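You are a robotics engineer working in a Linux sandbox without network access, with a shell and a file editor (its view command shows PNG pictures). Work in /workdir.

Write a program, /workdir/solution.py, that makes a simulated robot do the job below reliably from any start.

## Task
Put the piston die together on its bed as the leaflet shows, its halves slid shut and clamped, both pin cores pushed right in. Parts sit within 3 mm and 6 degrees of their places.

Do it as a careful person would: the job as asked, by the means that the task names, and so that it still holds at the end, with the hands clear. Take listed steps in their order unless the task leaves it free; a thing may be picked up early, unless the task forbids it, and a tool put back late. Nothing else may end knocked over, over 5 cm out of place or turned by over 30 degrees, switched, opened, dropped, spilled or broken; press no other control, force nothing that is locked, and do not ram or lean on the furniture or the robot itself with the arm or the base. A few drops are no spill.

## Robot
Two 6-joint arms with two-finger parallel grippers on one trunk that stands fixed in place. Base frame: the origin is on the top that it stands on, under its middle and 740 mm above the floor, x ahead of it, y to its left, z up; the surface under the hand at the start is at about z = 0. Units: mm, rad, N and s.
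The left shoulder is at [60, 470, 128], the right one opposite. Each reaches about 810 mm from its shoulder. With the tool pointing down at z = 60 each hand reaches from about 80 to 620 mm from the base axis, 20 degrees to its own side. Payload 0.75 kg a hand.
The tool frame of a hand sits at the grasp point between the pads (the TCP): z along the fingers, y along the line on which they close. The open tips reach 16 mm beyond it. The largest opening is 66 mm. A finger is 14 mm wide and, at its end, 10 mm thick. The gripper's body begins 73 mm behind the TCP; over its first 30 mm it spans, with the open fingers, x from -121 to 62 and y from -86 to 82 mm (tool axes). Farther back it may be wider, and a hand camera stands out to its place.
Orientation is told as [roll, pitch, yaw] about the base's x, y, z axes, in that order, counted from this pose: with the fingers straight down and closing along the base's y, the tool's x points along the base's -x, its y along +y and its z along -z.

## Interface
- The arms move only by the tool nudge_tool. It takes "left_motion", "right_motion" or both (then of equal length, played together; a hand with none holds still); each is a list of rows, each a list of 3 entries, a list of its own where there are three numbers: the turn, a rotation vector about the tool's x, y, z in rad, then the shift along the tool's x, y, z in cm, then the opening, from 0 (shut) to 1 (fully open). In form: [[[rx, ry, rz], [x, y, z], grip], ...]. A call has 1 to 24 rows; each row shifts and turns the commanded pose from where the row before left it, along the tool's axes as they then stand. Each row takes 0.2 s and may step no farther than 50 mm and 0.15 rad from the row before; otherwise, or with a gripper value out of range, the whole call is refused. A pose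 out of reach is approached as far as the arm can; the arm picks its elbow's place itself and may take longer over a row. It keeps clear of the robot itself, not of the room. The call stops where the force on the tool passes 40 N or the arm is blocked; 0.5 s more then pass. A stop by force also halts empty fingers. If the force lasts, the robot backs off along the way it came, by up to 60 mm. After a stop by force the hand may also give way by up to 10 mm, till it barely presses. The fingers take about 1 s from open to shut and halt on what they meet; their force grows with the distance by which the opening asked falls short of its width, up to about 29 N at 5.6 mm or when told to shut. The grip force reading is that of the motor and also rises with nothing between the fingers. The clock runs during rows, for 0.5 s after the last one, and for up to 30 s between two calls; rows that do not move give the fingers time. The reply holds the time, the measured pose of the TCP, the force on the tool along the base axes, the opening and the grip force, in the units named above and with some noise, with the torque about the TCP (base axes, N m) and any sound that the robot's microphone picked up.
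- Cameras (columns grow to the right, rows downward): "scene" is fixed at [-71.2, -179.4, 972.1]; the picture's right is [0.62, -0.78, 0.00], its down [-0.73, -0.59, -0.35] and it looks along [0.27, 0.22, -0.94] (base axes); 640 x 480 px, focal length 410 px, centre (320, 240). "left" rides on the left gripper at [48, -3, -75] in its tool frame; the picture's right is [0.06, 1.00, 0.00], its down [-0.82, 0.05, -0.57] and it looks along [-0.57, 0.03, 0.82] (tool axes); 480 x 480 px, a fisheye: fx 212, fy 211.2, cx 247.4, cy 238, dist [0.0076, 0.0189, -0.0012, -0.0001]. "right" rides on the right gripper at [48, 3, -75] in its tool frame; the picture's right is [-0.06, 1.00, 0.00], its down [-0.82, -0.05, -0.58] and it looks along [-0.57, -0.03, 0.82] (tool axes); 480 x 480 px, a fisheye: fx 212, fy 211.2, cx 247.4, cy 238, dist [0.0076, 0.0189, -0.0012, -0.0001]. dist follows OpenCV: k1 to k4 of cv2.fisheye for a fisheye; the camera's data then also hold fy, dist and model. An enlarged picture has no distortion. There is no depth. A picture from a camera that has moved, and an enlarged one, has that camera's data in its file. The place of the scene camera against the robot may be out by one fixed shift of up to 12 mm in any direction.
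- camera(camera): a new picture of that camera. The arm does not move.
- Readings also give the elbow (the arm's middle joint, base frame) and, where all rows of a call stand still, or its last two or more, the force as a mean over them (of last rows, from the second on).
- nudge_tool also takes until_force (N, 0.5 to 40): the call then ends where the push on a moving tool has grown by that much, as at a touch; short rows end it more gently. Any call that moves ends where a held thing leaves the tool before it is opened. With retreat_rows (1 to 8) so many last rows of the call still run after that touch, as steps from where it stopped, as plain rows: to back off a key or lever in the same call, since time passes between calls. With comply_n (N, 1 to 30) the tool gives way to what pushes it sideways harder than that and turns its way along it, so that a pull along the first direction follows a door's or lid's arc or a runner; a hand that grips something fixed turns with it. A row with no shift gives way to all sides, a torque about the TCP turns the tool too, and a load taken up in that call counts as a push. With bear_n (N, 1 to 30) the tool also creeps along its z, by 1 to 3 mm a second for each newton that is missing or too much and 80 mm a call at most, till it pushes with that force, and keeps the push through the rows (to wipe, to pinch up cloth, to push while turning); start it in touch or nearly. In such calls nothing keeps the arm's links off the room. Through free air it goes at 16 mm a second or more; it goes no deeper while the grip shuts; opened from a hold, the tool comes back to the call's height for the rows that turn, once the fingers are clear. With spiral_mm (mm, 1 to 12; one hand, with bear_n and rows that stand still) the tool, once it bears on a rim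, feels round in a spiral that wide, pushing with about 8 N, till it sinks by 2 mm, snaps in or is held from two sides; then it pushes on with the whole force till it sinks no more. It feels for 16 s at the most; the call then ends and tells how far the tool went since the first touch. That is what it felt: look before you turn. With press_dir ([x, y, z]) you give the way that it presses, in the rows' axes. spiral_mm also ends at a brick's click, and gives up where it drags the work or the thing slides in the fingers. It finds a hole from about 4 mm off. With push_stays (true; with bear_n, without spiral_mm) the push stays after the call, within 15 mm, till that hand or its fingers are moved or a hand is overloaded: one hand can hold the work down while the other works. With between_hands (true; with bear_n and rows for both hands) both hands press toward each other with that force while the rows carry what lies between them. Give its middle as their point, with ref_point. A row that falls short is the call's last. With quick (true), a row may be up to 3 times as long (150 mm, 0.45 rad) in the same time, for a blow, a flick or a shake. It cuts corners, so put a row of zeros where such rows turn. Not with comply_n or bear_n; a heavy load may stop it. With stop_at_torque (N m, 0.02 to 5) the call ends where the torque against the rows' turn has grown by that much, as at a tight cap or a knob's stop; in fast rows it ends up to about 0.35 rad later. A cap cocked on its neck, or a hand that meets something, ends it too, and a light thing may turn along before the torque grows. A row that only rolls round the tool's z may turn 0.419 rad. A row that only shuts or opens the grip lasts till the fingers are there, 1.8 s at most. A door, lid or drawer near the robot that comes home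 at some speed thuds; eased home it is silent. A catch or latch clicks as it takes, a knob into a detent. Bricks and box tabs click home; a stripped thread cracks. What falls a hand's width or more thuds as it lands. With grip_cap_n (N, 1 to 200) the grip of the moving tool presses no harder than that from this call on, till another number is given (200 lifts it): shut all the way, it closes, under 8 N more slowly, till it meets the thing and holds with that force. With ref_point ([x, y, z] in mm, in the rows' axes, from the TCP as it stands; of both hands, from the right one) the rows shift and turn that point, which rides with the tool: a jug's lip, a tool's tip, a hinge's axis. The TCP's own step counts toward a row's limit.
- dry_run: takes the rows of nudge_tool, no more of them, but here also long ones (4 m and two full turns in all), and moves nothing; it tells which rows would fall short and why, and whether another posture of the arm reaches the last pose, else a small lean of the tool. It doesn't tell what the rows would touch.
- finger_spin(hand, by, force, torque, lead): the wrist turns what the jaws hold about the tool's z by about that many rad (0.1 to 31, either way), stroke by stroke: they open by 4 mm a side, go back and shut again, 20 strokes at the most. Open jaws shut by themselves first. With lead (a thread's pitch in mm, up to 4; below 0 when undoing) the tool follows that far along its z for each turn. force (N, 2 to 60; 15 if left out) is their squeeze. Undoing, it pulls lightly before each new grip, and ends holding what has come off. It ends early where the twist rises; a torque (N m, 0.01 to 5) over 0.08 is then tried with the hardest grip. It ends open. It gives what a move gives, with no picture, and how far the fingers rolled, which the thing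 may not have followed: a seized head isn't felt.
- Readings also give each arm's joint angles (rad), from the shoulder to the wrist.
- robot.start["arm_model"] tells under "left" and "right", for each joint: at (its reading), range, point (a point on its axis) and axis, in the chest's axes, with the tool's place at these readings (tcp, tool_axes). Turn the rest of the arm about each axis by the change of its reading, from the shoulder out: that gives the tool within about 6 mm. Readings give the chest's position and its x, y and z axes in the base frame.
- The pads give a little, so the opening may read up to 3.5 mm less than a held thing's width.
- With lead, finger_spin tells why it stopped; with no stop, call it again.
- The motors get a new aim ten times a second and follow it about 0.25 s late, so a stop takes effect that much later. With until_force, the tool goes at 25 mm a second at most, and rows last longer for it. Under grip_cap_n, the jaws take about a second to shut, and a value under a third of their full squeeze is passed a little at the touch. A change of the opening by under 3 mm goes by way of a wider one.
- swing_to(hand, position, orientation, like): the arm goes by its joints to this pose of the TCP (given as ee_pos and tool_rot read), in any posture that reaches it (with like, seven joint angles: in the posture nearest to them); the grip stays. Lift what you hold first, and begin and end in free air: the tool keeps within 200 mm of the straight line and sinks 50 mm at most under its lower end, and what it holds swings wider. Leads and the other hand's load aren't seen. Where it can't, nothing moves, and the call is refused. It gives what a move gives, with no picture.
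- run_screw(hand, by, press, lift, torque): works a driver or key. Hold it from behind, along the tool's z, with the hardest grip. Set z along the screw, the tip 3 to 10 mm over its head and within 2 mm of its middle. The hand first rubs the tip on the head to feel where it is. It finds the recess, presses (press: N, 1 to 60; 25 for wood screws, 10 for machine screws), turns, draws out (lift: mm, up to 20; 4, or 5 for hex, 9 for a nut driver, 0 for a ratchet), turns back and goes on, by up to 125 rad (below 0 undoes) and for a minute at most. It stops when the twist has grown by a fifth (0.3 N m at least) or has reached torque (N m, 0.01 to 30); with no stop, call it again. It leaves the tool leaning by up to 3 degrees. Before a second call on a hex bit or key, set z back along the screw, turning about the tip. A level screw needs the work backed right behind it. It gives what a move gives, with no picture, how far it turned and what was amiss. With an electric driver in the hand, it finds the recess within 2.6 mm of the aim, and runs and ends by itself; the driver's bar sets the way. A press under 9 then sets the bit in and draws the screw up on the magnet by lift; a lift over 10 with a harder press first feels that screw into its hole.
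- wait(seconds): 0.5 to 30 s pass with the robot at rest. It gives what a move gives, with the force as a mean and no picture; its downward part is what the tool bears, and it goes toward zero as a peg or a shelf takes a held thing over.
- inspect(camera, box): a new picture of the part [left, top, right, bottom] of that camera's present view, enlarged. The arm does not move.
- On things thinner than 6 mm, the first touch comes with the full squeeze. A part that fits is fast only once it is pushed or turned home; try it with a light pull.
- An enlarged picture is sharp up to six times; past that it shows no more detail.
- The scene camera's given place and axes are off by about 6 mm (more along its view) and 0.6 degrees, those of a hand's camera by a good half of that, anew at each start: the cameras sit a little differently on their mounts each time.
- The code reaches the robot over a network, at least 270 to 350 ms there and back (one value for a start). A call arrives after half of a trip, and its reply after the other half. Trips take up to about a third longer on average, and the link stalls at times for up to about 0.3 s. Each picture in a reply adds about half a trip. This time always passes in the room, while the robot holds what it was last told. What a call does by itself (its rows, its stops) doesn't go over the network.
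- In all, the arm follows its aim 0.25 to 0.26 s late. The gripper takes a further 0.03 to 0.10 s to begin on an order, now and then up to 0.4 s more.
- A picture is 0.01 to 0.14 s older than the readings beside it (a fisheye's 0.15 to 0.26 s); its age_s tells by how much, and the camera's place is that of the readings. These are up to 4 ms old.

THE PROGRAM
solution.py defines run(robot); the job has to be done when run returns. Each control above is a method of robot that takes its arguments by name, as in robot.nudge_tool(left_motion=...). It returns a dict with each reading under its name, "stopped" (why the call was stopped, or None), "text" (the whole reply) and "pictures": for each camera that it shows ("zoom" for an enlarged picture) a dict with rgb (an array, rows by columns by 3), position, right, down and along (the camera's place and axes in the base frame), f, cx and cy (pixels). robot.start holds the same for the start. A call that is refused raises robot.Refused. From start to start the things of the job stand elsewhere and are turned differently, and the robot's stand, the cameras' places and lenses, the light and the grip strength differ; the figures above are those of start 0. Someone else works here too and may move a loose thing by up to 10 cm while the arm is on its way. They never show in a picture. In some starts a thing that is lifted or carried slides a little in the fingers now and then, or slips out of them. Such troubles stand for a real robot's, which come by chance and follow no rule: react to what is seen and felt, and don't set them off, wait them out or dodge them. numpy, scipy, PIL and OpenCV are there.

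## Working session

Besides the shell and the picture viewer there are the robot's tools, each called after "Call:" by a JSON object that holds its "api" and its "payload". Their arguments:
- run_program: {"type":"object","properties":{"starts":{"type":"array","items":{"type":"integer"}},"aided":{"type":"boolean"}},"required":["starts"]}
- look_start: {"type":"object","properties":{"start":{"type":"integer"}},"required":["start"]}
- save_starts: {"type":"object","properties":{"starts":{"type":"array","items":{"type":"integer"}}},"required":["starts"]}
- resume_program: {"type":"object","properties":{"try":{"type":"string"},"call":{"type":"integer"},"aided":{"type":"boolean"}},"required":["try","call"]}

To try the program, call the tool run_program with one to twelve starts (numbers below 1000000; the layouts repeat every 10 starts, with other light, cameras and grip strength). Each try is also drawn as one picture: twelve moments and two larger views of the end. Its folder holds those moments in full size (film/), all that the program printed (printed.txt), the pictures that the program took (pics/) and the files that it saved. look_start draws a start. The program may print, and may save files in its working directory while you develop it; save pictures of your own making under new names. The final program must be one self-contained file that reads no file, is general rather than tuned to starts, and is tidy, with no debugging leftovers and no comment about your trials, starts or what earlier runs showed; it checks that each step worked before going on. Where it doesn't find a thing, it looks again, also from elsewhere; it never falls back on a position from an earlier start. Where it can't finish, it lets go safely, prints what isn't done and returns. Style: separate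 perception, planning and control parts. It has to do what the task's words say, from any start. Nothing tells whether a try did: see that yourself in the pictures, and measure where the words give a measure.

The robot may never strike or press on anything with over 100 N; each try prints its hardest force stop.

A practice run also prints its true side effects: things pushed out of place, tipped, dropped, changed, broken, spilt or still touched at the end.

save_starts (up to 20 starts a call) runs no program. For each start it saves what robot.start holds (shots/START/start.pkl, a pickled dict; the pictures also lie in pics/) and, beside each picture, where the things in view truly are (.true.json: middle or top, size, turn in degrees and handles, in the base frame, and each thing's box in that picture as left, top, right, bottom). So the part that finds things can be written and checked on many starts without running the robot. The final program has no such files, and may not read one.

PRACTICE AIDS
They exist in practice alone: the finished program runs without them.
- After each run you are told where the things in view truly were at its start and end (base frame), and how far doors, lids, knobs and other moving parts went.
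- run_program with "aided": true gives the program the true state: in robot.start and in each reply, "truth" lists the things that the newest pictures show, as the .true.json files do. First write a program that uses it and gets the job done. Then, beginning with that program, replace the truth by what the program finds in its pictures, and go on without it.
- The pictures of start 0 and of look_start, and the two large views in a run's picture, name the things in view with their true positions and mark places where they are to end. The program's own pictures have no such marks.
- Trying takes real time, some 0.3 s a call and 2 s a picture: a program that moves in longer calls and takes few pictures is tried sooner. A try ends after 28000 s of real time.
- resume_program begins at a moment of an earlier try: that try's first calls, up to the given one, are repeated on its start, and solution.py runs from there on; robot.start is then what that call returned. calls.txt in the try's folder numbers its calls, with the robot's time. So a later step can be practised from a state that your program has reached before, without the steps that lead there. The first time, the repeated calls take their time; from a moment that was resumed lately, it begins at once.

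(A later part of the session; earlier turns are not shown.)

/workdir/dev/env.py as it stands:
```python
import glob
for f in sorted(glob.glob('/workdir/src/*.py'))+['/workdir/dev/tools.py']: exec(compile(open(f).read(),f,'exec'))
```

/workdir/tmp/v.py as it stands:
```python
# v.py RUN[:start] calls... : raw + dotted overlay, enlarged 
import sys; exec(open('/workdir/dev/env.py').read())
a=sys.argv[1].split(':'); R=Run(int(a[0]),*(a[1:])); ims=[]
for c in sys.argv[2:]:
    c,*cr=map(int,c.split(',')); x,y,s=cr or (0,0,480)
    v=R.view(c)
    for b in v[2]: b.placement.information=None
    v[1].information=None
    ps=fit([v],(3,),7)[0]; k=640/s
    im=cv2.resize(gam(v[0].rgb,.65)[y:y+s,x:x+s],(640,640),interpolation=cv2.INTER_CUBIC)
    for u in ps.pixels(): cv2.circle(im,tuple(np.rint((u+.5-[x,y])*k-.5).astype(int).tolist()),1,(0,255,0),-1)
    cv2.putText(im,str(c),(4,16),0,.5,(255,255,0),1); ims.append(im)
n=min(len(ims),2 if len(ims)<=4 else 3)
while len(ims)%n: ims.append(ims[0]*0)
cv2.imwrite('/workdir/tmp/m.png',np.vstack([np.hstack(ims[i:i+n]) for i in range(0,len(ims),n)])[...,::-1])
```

View /workdir/tmp/m.png

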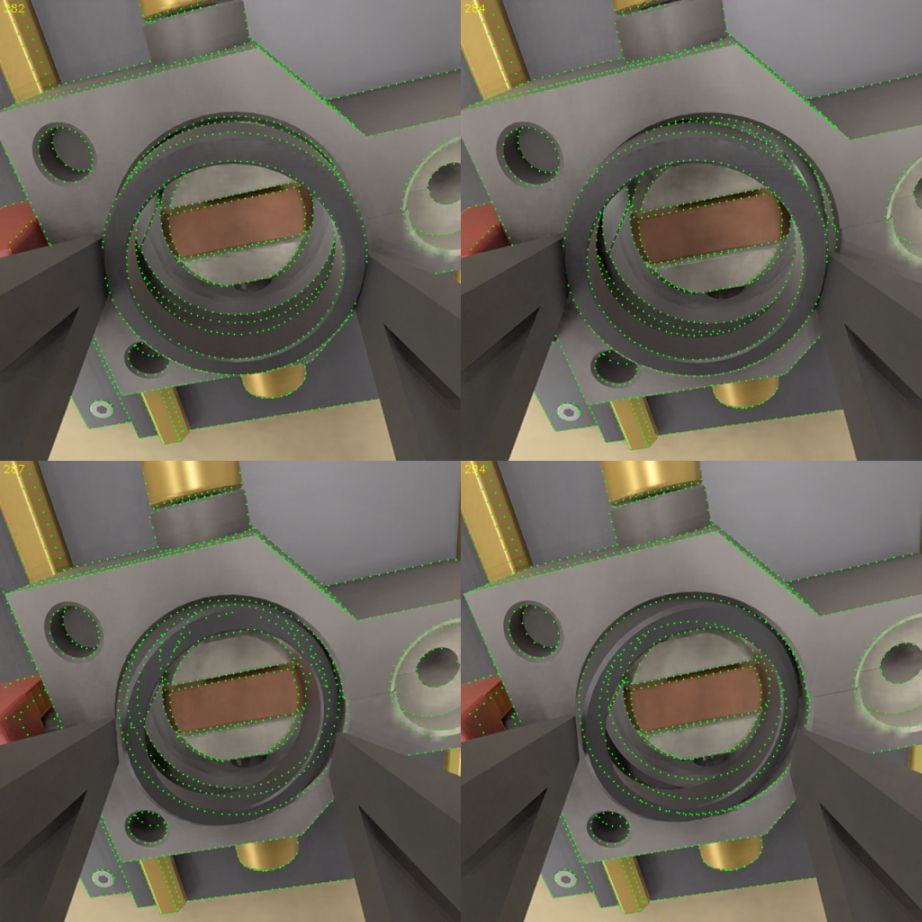

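```bash
cd /workdir; sed -i 's/    v=R.view(c)/    c=min(R.states,key=lambda k:abs(k-c)); v=R.view(c)/; s/^cv2.imwrite(\(.*\),np.vstack(\(.*\))\[...,::-1\])/cv2.imwrite(\1,cv2.resize(np.vstack(\2),None,fx=.8,fy=.8,interpolation=cv2.INTER_AREA)[...,::-1])/' tmp/v.py; python tmp/v.py 42:164 258 263 268 286
```

```text
(no output)
```

View /workdir/tmp/m.png

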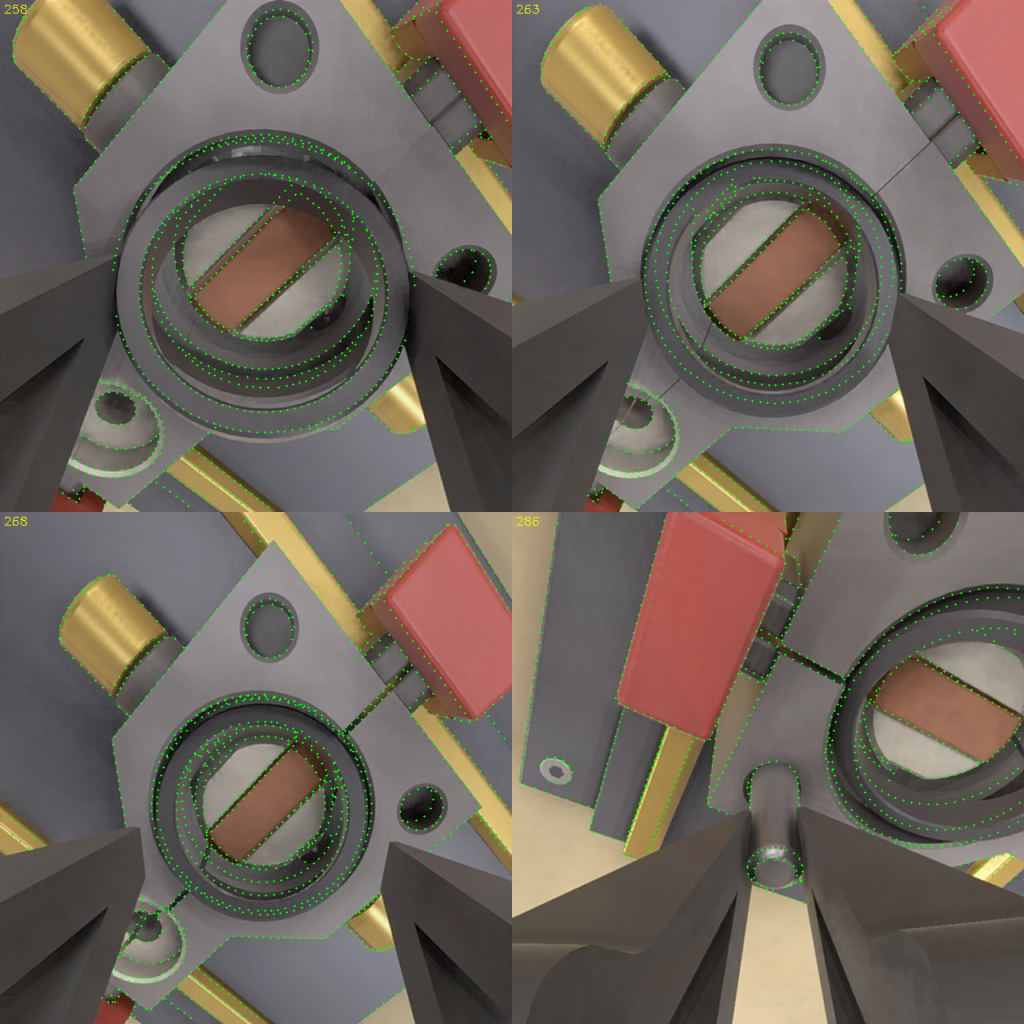

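```bash
cd /workdir; for d in runs/031_* runs/034_* runs/041_* runs/042_*; do awk '/^== /{n=$2} n==9' $d/trace.txt | sed 's/  */ /g; s/\[ /[/g' | awk -v d=${d#runs/} '/ feed /{f=$3} /pressed/{gsub(/[][]/,""); o=o" P"$5"/"$8} /judge/{gsub(/[][]/,""); if(!j) o=o" J"$2; j=1} /done/{gsub(/[][]/,""); o=o" D"$5";"; j=0} END{if(o) print d,f,o}'; done | sed 's/_start/:/' | paste - - | column -t -s $'\t' | cut -c1-200
```

```text
bash: column: command not found
```

```bash
cd /workdir; cat > tmp/ring.sh <<'E'
for r in "$@"; do for d in /workdir/runs/${r}_*; do awk '/^== /{n=$2} n==9' $d/trace.txt | sed 's/  */ /g; s/\[ /[/g' | awk -v d=${d##*start} '/ feed /{f=$3} /pressed/{gsub(/[][]/,""); o=o sprintf(" P%.1f/%.0f",$5,$8)} /judge/{gsub(/[][]/,""); if(!j) o=o" J"$2; j=1} /done/{gsub(/[][]/,""); o=o sprintf(" D%.1f",$5); j=0} END{if(o) printf "%s %.1f%s | ",d,f,o}'; done; echo; done
E
bash tmp/ring.sh 031 034 041 042
```

```text
50 5.6 P0.8/9 J0.86 D1.4 | 51 5.5 P0.3/4 J0.84 D0.5 | 52 4.6 P0.3/10 J0.83 D-0.3 | 53 5.4 P-0.1/11 J0.81 D0.9 | 54 7.0 P-5.1/18 P-4.4/19 J0.8 D1.6 | 55 6.8 P0.6/1 J0.88 D1.1 | 56 7.2 P-0.4/8 J0.74 D1.6 | 57 6.8 P-0.6/4 J0.83 D0.3 | 58 6.4 P-2.1/0 P0.0/4 J0.87 D-0.4 | 59 4.3 P0.2/4 J0.84 D0.3 | 60 6.6 P0.7/10 J0.9 D1.8 | 67 7.0 P-0.1/3 J0.85 D1.6 | 
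80 5.2 P-0.4/10 J0.79 D1.5 | 81 6.5 P-0.2/5 J0.84 D0.5 | 82 4.7 P0.5/12 J0.81 D1.3 | 83 8.3 P0.0/13 J0.84 D0.2 | 84 5.7 P-4.4/14 P-3.9/17 J0.61 D-0.1 | 85 4.8 P-0.2/6 J0.91 D-1.7 | 86 0.0 D0.0 | 87 4.8 P-0.4/6 J0.86 D0.1 | 88 5.0 P-0.3/4 J0.85 D-0.1 | 89 5.8 P0.2/-1 J0.85 D1.5 | 90 5.5 P0.5/10 J0.78 D0.3 | 91 6.6 P0.4/10 J0.75 D0.6 | 
144 6.1 P-0.2/8 J0.77 D0.6 | 145 6.8 P0.7/3 J0.92 D1.8 | 146 5.8 P0.2/12 J0.75 D0.0 | 147 8.6 P-3.1/1 P-0.3/4 J0.48 D2.5 P-1.1/1 P-0.4/5 J0.52 D2.8 P-0.2/2 J0.85 D0.7 | 148 6.8 P-2.5/1 P-0.8/4 J0.78 D-0.0 | 149 4.1 P0.8/3 J0.84 D-0.1 | 150 5.9 P-0.0/12 J0.79 D-0.1 | 151 7.1 P-0.0/6 J0.83 D-0.1 | 152 6.0 P0.2/9 J0.84 D1.4 | 153 5.7 P0.3/8 J0.88 D1.2 | 154 5.8 P-3.8/15 P-3.3/21 J0.76 D1.3 | 98 6.8 P-1.4/2 P0.2/6 J0.81 D0.2 | 
155 6.3 P0.8/1 J0.84 D-0.3 | 156 6.1 P0.4/5 J0.85 D0.6 | 158 5.9 P-0.9/1 J0.89 D0.3 | 159 4.0 P0.7/1 J0.89 D-0.4 | 160 6.2 P0.5/10 J0.87 D0.7 | 161 5.8 P-0.8/9 J0.88 D1.5 | 162 5.5 P0.8/9 J0.87 D-0.1 | 163 6.9 P0.6/11 J0.84 D0.2 | 164 7.2 P-5.3/16 P-4.5/19 J0.63 D1.2 | 
```

```bash
cd /workdir; ls; ls src dev tmp | head -120; cat dev/opts.py; wc -l src/*
```

```text
build.sh
dev
final.py
pics
runs
shots
solution.py
src
start0
tmp
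dev:
ba.py
base.py
env.py
exp1.py
exp2.py
exp3.py
exp4.py
exp5.py
fake.py
fallplans.py
log.py
models0.py
opts.py
plans.py
reperceive.py
replay.py
resurvey.py
shape.py
show.py
smoke.py
survey1.py
survey2.py
tools.py
trace.py
truth.py
unused.py

src:
00_head.py
10_geometry.py
20_models.py
25_kin.py
30_vision.py
35_find.py
40_eye.py
45_plan.py
50_control.py
60_skills.py
70_job.py

tmp:
a.png
a.txt
b.png
b.txt
b1.py
b2.py
ba1.pkl
ba1.py
ba2.py
ba3.py
boxes.txt
c.png
c.py
cam1.pkl
cam12.pkl
cam3.pkl
cam7.pkl
cast1.py
cast1.txt
cl.py
cl2.py
col2.py
diag.py
die.py
done.py
dry.py
e1.py
e10.py
e11.py
e12.py
e13.py
e14.py
e2.py
e3.py
e4.py
e4b.py
e5.py
e6.py
e7.py
e8.py
e9.py
err9.pkl
exp1.pkl
f0.txt
f1.py
f7.txt
fa.py
fd.py
feat.pkl
final_036.py
good_029.py
h.py
index.jpg
j.py
j2.py
leaf.png
lg.py
m.png
m.py
m0.png
m1.png
m2.png
m3.png
m4.png
m5.png
m6.png
m7.png
m8.png
m9.png
mont.py
ms.py
o1.txt
o2.txt
ov.pkl
ov1.npy
ov12.npy
ov3.npy
ov7.npy
OFFSETS={5:3.5,6:-3.5}
     8 src/00_head.py
   248 src/10_geometry.py
   196 src/20_models.py
   122 src/25_kin.py
   297 src/30_vision.py
   264 src/35_find.py
   218 src/40_eye.py
   351 src/45_plan.py
   186 src/50_control.py
   355 src/60_skills.py
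   254 src/70_job.py
  2499 total
```

```bash
cd /workdir; cat src/50_control.py
```

```text
# =============================================================================================
# Control: moving a soft arm with sticky joints to where it should be
# =============================================================================================

class Friction:
    """How far each joint trails its command: the middle and the half-width of its dead band.
    The shoulder sags and sticks the more the farther the arm is stretched out."""

    STRETCHED = np.array([[0, -0.024, 0, 0, 0, 0], [0, 0.011, 0, 0, 0, 0]])
    LOADED = np.array([0.1, 1.0, 1.0, 0.3, 0.5, 0.2])

    def __init__(self):
        self.middle = np.array([0.0, -15.0, -7.0, 0.0, 0.0, 0.0]) / 1000
        self.width = np.array([2.3, 11.5, 8.5, 2.5, 4.0, 4.0]) / 1000
        self.covariance = np.array([np.diag([0.008 * loaded, 0.25 * width]) ** 2
                                    for loaded, width in zip(self.LOADED, self.width)])

    def lead(self, way, reach):
        middle, width = self.STRETCHED * (reach / 400 - 1)
        return self.middle + middle + way * (self.width + width)

    def learn(self, miss, way, driven, travel):
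        self.covariance[:, 0, 0] += self.LOADED ** 2 * (0.001 ** 2 + (0.004 * travel) ** 2)
        self.covariance[:, 1, 1] += (0.02 * self.width) ** 2
        slopes = np.c_[np.ones(6), way]
        spread = np.einsum("jab,jb->ja", self.covariance, slopes)
        gain = spread / ((spread * slopes).sum(1) + 0.002 ** 2)[:, None] * driven[:, None]
        self.middle = self.middle + gain[:, 0] * miss
        self.width = np.clip(self.width + gain[:, 1] * miss, 0.0005, 0.04)
        self.covariance -= gain[:, :, None] * spread[:, None, :]

    def doubt(self):
        """Allows for a change of the load."""
        self.covariance[:, 0, 0] += (0.01 * self.LOADED) ** 2


def row(step, opening):
    return [turn_vector(step.R).tolist(), (step.t / 10).tolist(), float(np.clip(opening / FULL_GAP, 0, 1))]


class Arm:
    """One arm and its gripper. All poses are true poses of the tool, as far as they are known."""

    SETTLING_ROWS = 3

    def __init__(self, robot, hand):
        self.robot, self.hand = robot, hand
        self.calibration = Calibration(robot.start, hand)
        self.linkage = self.calibration.linkage
        self.friction = Friction()
        self._note(robot.start)
        self.swing(self.angles)
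        self.opening = FULL_GAP
        self.held = self.hold = self.gripped = None
        self.slid = False

    @property
    def pose(self):
        return self.calibration.tool(self.angles)

    def _note(self, reply):
        angles = np.array(reply[self.hand + "_joint angles"], float)[self.linkage.moving]
        self.angles = self.linkage.inverse(read_tool(reply, self.hand), angles)
        self.gap = reply[self.hand + "_finger_gap"]
        self.stopped, self.force = reply["stopped"], np.array(reply[self.hand + "_contact_force"])

    def swing(self, angles):
        """Goes to a posture by the joints. Its pose is then the commanded one, from which all rows count."""
        tool, like = self.linkage.forward(angles)[0], np.zeros(7)
        like[self.linkage.moving] = angles
        self._note(self.robot.swing_to(
            hand=self.hand, position=tool.t.tolist(), like=like.tolist(),
            orientation=Rotation.from_matrix(tool.R @ POINTING_DOWN).as_euler("xyz").tolist()))
        self.aim = self.commanded = self.angles if self.stopped else angles
        self.way, self.queued = np.zeros(6), []

    def _rows(self, steps):
        rows, last = [], self.linkage.forward(self.commanded)[0]
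        for aim, opening in steps:
            pose = self.linkage.forward(aim)[0]
            change = pose.minus(last)
            count = int(max(np.linalg.norm(change[:3]) / 49, np.linalg.norm(change[3:]) / 0.147)) + 1
            for left in range(count, 0, -1):
                following = last.toward(pose, 1 / left)
                step, last = last.inverse @ following, following
                rows.append(row(step, opening))
        return rows

    def _send(self, aims, **options):
        """Plays what is queued and then the joint aims; tells whether the arm got through."""
        steps, self.queued = self.queued + [(aim, self.opening) for aim in aims], []
        rows = self._rows(steps)
        for first in range(0, len(rows), 24):
            reply = self.robot.nudge_tool(**{self.hand + "_motion": rows[first:first + 24]}, **options)
            self._note(reply)
            if self.stopped or "out of reach" in reply["text"] or "would meet" in reply["text"]:
                self.aim = self.commanded = self.angles
                self.friction.doubt()
                return False
        self.aim = self.commanded = steps[-1][0]
        return True

    def _lead(self, angles):
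        wrist = self.linkage.forward(angles)[0]([0, 0, -200])
        return self.friction.lead(self.way, np.linalg.norm((wrist - self.linkage.points[0])[:2]))

    def _spare_reversals(self, step, angles, tip, way):
        """A joint step that puts the tip as well beside its way, but rather leans the tool a little
        or misses the depth than turn the shoulder or the elbow back through its dead band."""
        tool, jacobian = self.linkage.forward(angles)
        along = np.outer(way, way)
        weights = np.block([[(np.eye(3) - along) / 0.2 + along / 1.0, np.zeros((3, 3))],
                            [np.zeros((3, 3)), np.eye(3) / math.radians(0.4)]])
        effect, options = weights @ lever(tool.R @ tip) @ jacobian, []
        for moving in ([0, 1, 2, 3, 4, 5], [0, 2, 3, 4, 5], [0, 1, 3, 4, 5], [0, 3, 4, 5]):
            option = np.zeros(6)
            option[moving] = np.linalg.lstsq(effect[:, moving], effect @ step, rcond=None)[0]
            turned_back = (option * self.way < 0)[1:3].sum()
            options.append((((effect @ (option - step)) ** 2).sum() + 8 * turned_back, option))
        return min(options, key=lambda one: one[0])[1]

    def follow(self, poses, opening=None, touching=False, fine=None):
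        """Leads each joint through its dead band so that the tool passes through the poses.
        For a fine move, `fine` gives the tool's point that matters and the way it is going."""
        self.opening = self.opening if opening is None else opening
        before = self.angles
        self.calibration.travel(np.linalg.norm(poses[-1].minus(self.pose) * [1, 1, 1, 100, 100, 100]))
        aims, aim, reached, driven = [], self.aim, self.angles, np.zeros(6, bool)
        for pose in poses:
            step = self.calibration.angles_for(pose, reached) - reached
            if fine:
                step = self._spare_reversals(step, reached, *fine)
            moves = np.abs(step) > 0.0007
            self.way = np.where(moves, np.sign(step), self.way)
            reached, driven = reached + moves * step, driven | moves
            aim = np.where(moves, reached + self._lead(reached), aim)
            aims.append(aim)
        through = self._send(aims + [aim] * self.SETTLING_ROWS)
        if through and not touching:
            self.friction.learn(reached - self.angles, self.way, driven,
                                np.linalg.norm(self.angles - before))
        return through

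    def can_follow(self, poses):
        """Asks the robot whether the arm gets through the poses without meeting itself."""
        rows, last, angles = [], self.linkage.forward(self.commanded)[0], self.angles
        for number, pose in enumerate(poses):
            angles = self.calibration.angles_for(pose, angles)
            if (len(poses) - 1 - number) % math.ceil(len(poses) / 24) == 0:
                following = self.linkage.forward(angles)[0]
                step, last = last.inverse @ following, following
                rows.append(row(step, self.opening))
        try:
            return "fall short" not in self.robot.dry_run(**{self.hand + "_motion": rows})["text"]
        except self.robot.Refused:
            return False

    @property
    def cramped(self):
        return np.abs(self.linkage.range - self.angles[:, None]).min() < 0.05

    def unwind(self, height, yaw):
        """Frees an arm that has run a joint to its end: lifts the tool with the wrist stiff,
        and then swings into the usual posture."""
        aims = [np.clip(self.angles, *(self.linkage.range + [0.05, -0.05]).T)]
        for _ in range(int((height - self.pose.t[2]) / 25)):
            slopes = self.linkage.forward(aims[-1])[1][:3, :3]
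            aims.append(aims[-1] + np.r_[np.linalg.lstsq(slopes, 25 * UP, rcond=0.05)[0], 0, 0, 0])
        self._send(aims + aims[-1:] * self.SETTLING_ROWS)
        self.swing(posture_for(self.calibration, Pose(self.pose.t, about_z(yaw) @ POINTING_DOWN)))

    def relax(self, share=1.0):
        """Begins the next move by taking the strain out of the joints, where they stand."""
        self.way = np.zeros(6)
        self.aim = self.aim + share * (self.angles + self._lead(self.angles) - self.aim)
        self.queued.append((self.aim, self.opening))
        self.friction.doubt()

    def open(self, opening):
        """Begins the next move by opening the fingers."""
        self.opening = opening
        self.queued += [(self.aim, opening)] * 2

    def shut(self, force):
        self.opening = 0.0
        self._send([self.aim] * 2, grip_cap_n=force)
```

```bash
cd /workdir; cat src/60_skills.py
```

```text
# =============================================================================================
# Control: picking parts up and fitting them
# =============================================================================================

class Trouble(Exception):
    """A step went wrong in a way that calls for a new start of it."""


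class Seat:
    """Where a part belongs. It goes in along `way`, and meets its mouth `entry` mm before the end.
    The fingers take it to `short` mm before the end, and may leave it if it sticks within `enough`;
    a half is then slid from `slide` mm away."""

    def __init__(self, label, name, frame, pose, entry, enough, play=0.8, way=(0, 0, -1), short=0.0,
                 slide=(0, 0, 0)):
        self.label, self.name, self.frame, self.local = label, name, frame, pose
        self.entry, self.enough, self.play, self.short = entry, enough, play, short
        self.local_way, self.local_slide = np.array(way, float), np.array(slide, float)
        self.level, self.unguided = way[2] == 0, name == "clamp"
        self.spread = (0.3, 1.0, 0.1) if self.level else (3.0, 0.5, 0.7) if self.unguided else (0.5, 0.5, 1.0)
        self.mouths = [entry] + [15.0] * (entry > 30)
        mesh = KINDS[name].mesh
        self.tip = np.r_[mesh.centre[:2] * (KINDS[name].repeats == 1), mesh.low[2]]

    def spun(self, degrees):
        """The same seat, for the part turned about its z."""
        seat = copy.copy(self)
        seat.local = self.local @ placed(yaw=degrees)
        return seat

    @property
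    def pose(self):
        return self.frame() @ self.local

    @property
    def way(self):
        return self.frame().R @ self.local_way

    @property
    def slide(self):
        return self.frame().R @ self.local_slide

    @property
    def way_out(self):
        return unit(self.slide) if self.slide.any() else -self.way

    def before(self, distance):
        """The part's pose so far before the end of its way in."""
        return self.pose.shifted(self.slide - distance * self.way)

    def guesses(self):
        """The poses in which a part may be found once it is let go of: in its place, or short of it."""
        shifts = [self.way_out * out for out in (0, 4, 8, 13)]
        shifts += [self.pose.R[:, 0] * along for along in (2, -2, 4, -4, 6, -6)] * self.unguided
        return [self.pose.shifted(shift) for shift in shifts]

    def miss(self, pose):
        """How far a part at this pose stands out, how far it lies beside its way, and by how many
        degrees it is turned."""
        kind, relative, away = KINDS[self.name], self.pose.inverse @ pose, self.pose.t - pose.t
        spun = wrap(relative.yaw, 360 / kind.repeats) if kind.repeats else 0.0
        return away @ self.way, np.linalg.norm(np.cross(away, self.way)), math.hypot(relative.tilt, spun)

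    def holds(self, pose):
        """Whether a part at this pose is at least on its way in."""
        proud, beside, turned_by = self.miss(pose)
        return beside < 3 and abs(proud) < self.entry + 2 and turned_by < 12


class Hand:
    """An arm with its camera, and what they can do together."""

    def __init__(self, robot, bench, side):
        self.bench, self.arm = bench, Arm(robot, side)
        self.eye, self.calibration = Eye(robot, bench, self.arm), self.arm.calibration
        self.sign, self.parked = 1 if side == "left" else -1, False
        self.grasp, self.taken_at, self.leaving = None, None, []

    def obstacles(self, *but):
        return Obstacles(self.bench, self.calibration.base, *but)

    def routes(self, start, end):
        arm = self.arm
        load = arm.hold(arm.held.kind.mesh.points) if arm.held else np.zeros((1, 3))
        hanging = max(FINGERTIPS[2], -(load @ start.R[2]).min())
        return routes(self.calibration, self.obstacles(), start, end, hanging)

    def route(self, start, end):
        return next(self.routes(start, end))

    def follow(self, poses, **options):
        """Moves through the poses; tells whether nothing stopped the arm."""
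        arm, self.parked = self.arm, False
        through = arm.follow(poses, **options)
        if arm.held and ("left the tool" in (arm.stopped or "") or arm.gap < self.grasp.width / 2):
            thing, arm.held = arm.held, None
            thing.lose(arm.pose(arm.hold(thing.kind.mesh.centre)), fallen=True)
            raise Trouble(f"the {thing.name} slipped out of the fingers")
        return through

    def go(self, pose, step, **options):
        return self.follow(line(self.arm.pose, pose, step), **options)

    def travel(self, pose, opening=None):
        """Goes to a pose clear of everything; by another way, if the arm can't take the first."""
        arm, leaving, self.leaving = self.arm, self.leaving, []
        poses = leaving + self.route(leaving[-1] if leaving else arm.pose, pose)
        for _ in range(3):
            if self.follow(poses + [pose], opening=opening):
                return
            if arm.cramped:
                arm.unwind(220, -45 * self.sign)
            poses = next(filter(arm.can_follow, self.routes(arm.pose, pose)), None)
            if poses is None:
                break
        raise Trouble("the arm was stopped on its way")

    def over(self, x, y, z, yaw):
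        """A pose of the tool pointing down, given for the left hand and mirrored for the right."""
        return self.calibration.base @ Pose([x, self.sign * y, z], about_z(self.sign * yaw) @ POINTING_DOWN)

    def park(self):
        if not self.parked:
            self.travel(self.over(260, 400, 220, 0), FULL_GAP)
        self.parked = True

    def rise(self, way=UP):
        """Lifts the fingers from among the things."""
        pose, self.leaving = self.arm.pose, []
        self.arm.relax()
        self.follow([pose.shifted(way * rise) for rise in (3, 8, 15, 23, 32)])

    def note(self, *words):
        pass

    # Picking up

    def approach(self, thing, grasp):
        """Brings the open fingers round a thing, looking at it again on the way."""
        def above(rise):
            return (thing.pose @ grasp.pose).shifted(UP * rise)

        def sighted(focus=None):
            thing.sighted = False
            if not self.eye.look(focus) and focus is not None:
                self.eye.look()
            return thing.sighted and not thing.doubted

        tips = above(0)(FINGERTIPS)[2]
        top = thing.pose(thing.kind.mesh.points)[:, 2].max() - tips
        high = max(top + 32, 62 - tips)
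        self.travel(above(high), grasp.opening)
        there = sighted() or not thing.doubted and self.go(above(high), 8) and sighted()
        there = there and self.go(above(top + 5), 8, fine=(PAD, UP)) and sighted(above(0)(PAD))
        if not (there and self.close_in(above(0))):
            thing.doubted = True
            raise Trouble(f"something keeps the fingers from the {thing.name}" if there else
                          f"the {thing.name} isn't where it was")

    def close_in(self, goal):
        """Lowers the open fingers to a pose, and anew if they come to rest off it."""
        miss = -UP
        for step in (4, 3, 3, 3):
            if miss[2] > 0:
                self.go(goal.shifted(UP * 7), 4)
            if not self.go(goal, step, fine=(PAD, UP)):
                return False
            miss = goal(PAD) - self.arm.pose(PAD)
            self.note("at grasp", goal.inverse(self.arm.pose(PAD)) - PAD)
            if np.linalg.norm(miss[:2]) < 1.6 and abs(miss[2]) < 1.5:
                break
        return np.abs(miss).max() < 3

    def pick(self, thing, grasp):
        arm, self.grasp = self.arm, grasp
        self.approach(thing, grasp)
        arm.shut(GENTLY.get(thing.name, 200))
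        if not grasp.width - 4.5 < arm.gap < grasp.width + 2.5:
            thing.doubted = True
            self.let_go()
            raise Trouble(f"the fingers missed the {thing.name}")
        thing.lift()
        self.taken_at, arm.held, arm.gripped = arm.pose, thing, arm.pose.inverse @ thing.former
        arm.gripped = arm.hold = arm.gripped.shifted([0, -arm.gripped(grasp.pose(PAD))[1], 0])
        self.eye.see_gripped(self.look_at_hand())
        arm.relax()
        self.leaving = [arm.pose.shifted(thing.way_out * out) for out in (2, 5, 10, 16, 24, 34)]

    def let_go(self, pushing=False, way=UP):
        """Opens the fingers and lifts them clear; if so told, they keep half of their push till then."""
        self.arm.relax(0.5 if pushing else 1.0)
        self.arm.open(self.grasp.release)
        self.arm.held = None
        self.rise(way)

    # Putting in

    def look_at_hand(self):
        arm = self.arm
        foot = arm.hold([0, 0, arm.held.kind.mesh.low[2]])
        return self.eye.look(arm.pose((foot + FINGERTIPS) / 2)) or self.eye.last

    def watch(self):
        """The held part's pose on the bench, from a new picture."""
        self.eye.see_held(self.look_at_hand())
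        return self.arm.pose @ self.arm.hold

    def offset(self, seat):
        """How far the held part's tip still has to go, and how far it lies beside its way."""
        miss = seat.before(0)(seat.tip) - self.arm.pose(self.arm.hold(seat.tip))
        return miss @ seat.way, seat.way * (miss @ seat.way) - miss

    def advance(self, seat, distance, aside=(0, 0, 0), step=3.0, touching=False):
        """Moves the held part to so far before the end of its way. An aim beyond the end is drawn toward
        the shoulder, since the arm stretches out as it presses down."""
        hold, goal = self.arm.hold, seat.before(distance).shifted(aside)
        stretch = 0.2 * seat.way[2] * min(distance, 0) * unit((goal.t - self.arm.linkage.points[0]) * [1, 1, 0])
        return self.go(goal.shifted(-stretch) @ hold.inverse, step, touching=touching,
                       fine=(hold(seat.tip), seat.way))

    def centre(self, seat):
        """Lowers a part that nothing guides along x in small steps, till it is right over its place."""
        for distance in (7.0, 5.5, 4.0, 3.0, 2.0):
            self.advance(seat, distance)
            self.note("centre", *self.offset(seat))
            if abs(self.offset(seat)[1][0]) < 0.8 and distance < 6:
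                break

    def line_up(self, seat, aside):
        """Brings the held part to just before the seat's mouth."""
        for gap in (6.5, 4.5, 3.0, 2.0, 1.5, 1.0):
            if not self.advance(seat, seat.entry + gap, aside, 5):
                raise Trouble(f"the {seat.name} met something on its way")
            turned_by = seat.miss(self.watch())[2]
            left, beside = self.offset(seat)
            self.note("line", left - seat.entry, beside - aside, turned_by)
            if left < seat.entry + 9 and np.linalg.norm(beside - aside) < seat.play and turned_by < 1.8:
                break

    def feed(self, seat, aside):
        """Feeds the part in, by strides short enough to press only lightly on what stops it.
        Tells whether it has got far enough."""
        left, stalls, end, astray = self.offset(seat)[0], 0, seat.short - 4, False
        while stalls < 3:
            mouth = max((mouth for mouth in seat.mouths if mouth < left + 2), default=None)
            aim = max(end if mouth is None else min(mouth, left) - 4, left - 10) - 2 * stalls
            if seat.unguided and 8 < left < seat.entry - 2.5 and not stalls:
                self.centre(seat)
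                aim = end
            through = self.advance(seat, aim, aside, touching=True)
            before, (left, beside) = left, self.offset(seat)
            self.note("feed", left, beside, self.arm.force)
            if left < seat.short + 1.2 and (seat.short or aim <= end + 1):
                break
            stalls = stalls + 1 if before - left < 1.2 else 0
            astray = left > seat.entry - 2 and np.linalg.norm(beside - aside) > seat.play + 0.8
            if not through or astray or stalls and -self.arm.force @ seat.way > 10 + 5 * seat.level:
                break
        if left > seat.short + 1.2:
            self.watch()
            self.note("fed", *self.offset(seat))
        return self.offset(seat)[0] < seat.enough and not astray

    def slide_home(self, seat):
        self.arm.relax()
        for beyond in (3, 6, 10):
            self.go(seat.pose.shifted(-beyond * seat.way_out) @ self.arm.hold.inverse, 4, touching=True)
            gap = (self.watch().t - seat.pose.t) @ seat.way_out
            self.note("slid", gap, self.arm.force)
            if gap < 0.9:
                return
        raise Trouble(f"the {seat.name} doesn't slide shut")

    def shift(self, thing, seat):
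        """Takes hold of a part that sits beside its place, and slides it there."""
        planner = GraspPlanner(self.calibration, self.obstacles(thing), thing, [seat.pose])
        grasp = next(planner.grasps(thing.pose, planner.EASY), None)
        if grasp is None:
            raise Trouble(f"no grasp reaches the {thing.name}")
        self.pick(thing, grasp)
        for _ in range(4):
            self.advance(seat, 0.5, touching=True)
            self.watch()
            self.note("shifted", *self.offset(seat))
            if abs(self.offset(seat)[1][0]) < 0.7:
                break
        self.let_go()

    def insert(self, seat):
        """Carries the held part to a seat, puts it in and lets go of it."""
        hover = seat.before(seat.entry + 18).shifted(UP * 14 * (1 + seat.way[2]))
        self.travel(hover @ self.arm.hold.inverse)
        self.eye.look()
        self.watch()
        across = unit(np.cross(seat.way, seat.frame().R[:, 0]))
        for tries, angle in enumerate((None, None, None, 90, 270, 0, 180)):
            aside = np.zeros(3) if angle is None else 1.2 * turn(seat.way * math.radians(angle)) @ across
            self.line_up(seat, aside)
            if self.feed(seat, aside):
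                if seat.slide.any():
                    self.slide_home(seat)
                return self.let_go(seat.level, UP if seat.label else -self.arm.pose.R[:, 2])
            self.advance(seat, seat.entry + 12, step=4, touching=True)
            if tries and self.arm.slid and not self.arm.held.socketed:
                break
            self.watch()
        raise Trouble(f"the {seat.name} doesn't go in")

    def press(self, seat, proud):
        """Pushes a part that stands so far out of its seat home with the fingertips."""
        arm, way, corner = self.arm, seat.way, FINGERTIPS
        R = pointed(arm.pose.R, -UP, 1 - 10 / max(leaning(arm.pose), 10))
        if seat.level:
            R = pointed(R, unit(0.5 * way - UP))
            corner = np.array([1 + 8 * np.sign(way @ R[:, 0]), 0, 17])
        top = seat.pose(np.r_[seat.tip[:2], KINDS[seat.name].mesh.high[2]])

        def at(back, rise=0.0):
            return Pose(top - back * way + rise * UP - R @ corner, R)

        ready, above = at(proud + 6), at(proud + 6, 18)
        arm.open(RIMS.get(seat.name, 5))
        self.follow(line(arm.pose, above, 12) + line(above, ready, 6), fine=(corner, way))
        self.eye.look(top)
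        for beyond in (2, 5) if seat.level else (3, 7):
            self.go(at(-beyond), 3, touching=True, fine=(corner, way))
            self.note("pressed", (top - arm.pose(corner)), arm.force)
            if (top - arm.pose(corner)) @ way < 1.0:
                break
        self.follow([at(0), at(4), at(6, 4), at(6, 12)], touching=True)
        self.follow([at(6, 22)], opening=max(arm.opening, 30))

    def set_down(self):
        """Lowers the held part onto the spot that it was taken from, and lets go of it."""
        thing, points = self.arm.held, self.arm.held.kind.mesh.points
        sagged = thing.former(points)[:, 2].min() - (self.taken_at @ self.arm.hold)(points)[:, 2].min()
        down = self.taken_at.shifted(UP * max(sagged, 0))
        self.travel(down.shifted(thing.way_out * 30))
        self.go(down, 4, touching=True, fine=(PAD, UP))
        self.let_go()

    def put_back(self):
        """Gets rid of what the hand holds, where it was taken from."""
        thing = self.arm.held
        try:
            if thing.socketed:
                self.insert(Seat("its socket", thing.name, Pose, thing.former, 10 + 5 * (thing.name != "dowel"), 6))
            else:
                self.set_down()
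            thing.put(thing.former, FOUND, thing.drift)
        except Trouble:
            if self.arm.held:
                self.go(self.arm.pose.shifted(-12 * UP), 4, touching=True)
                thing.lose(self.arm.pose.t, fallen=True)
                self.let_go()
```

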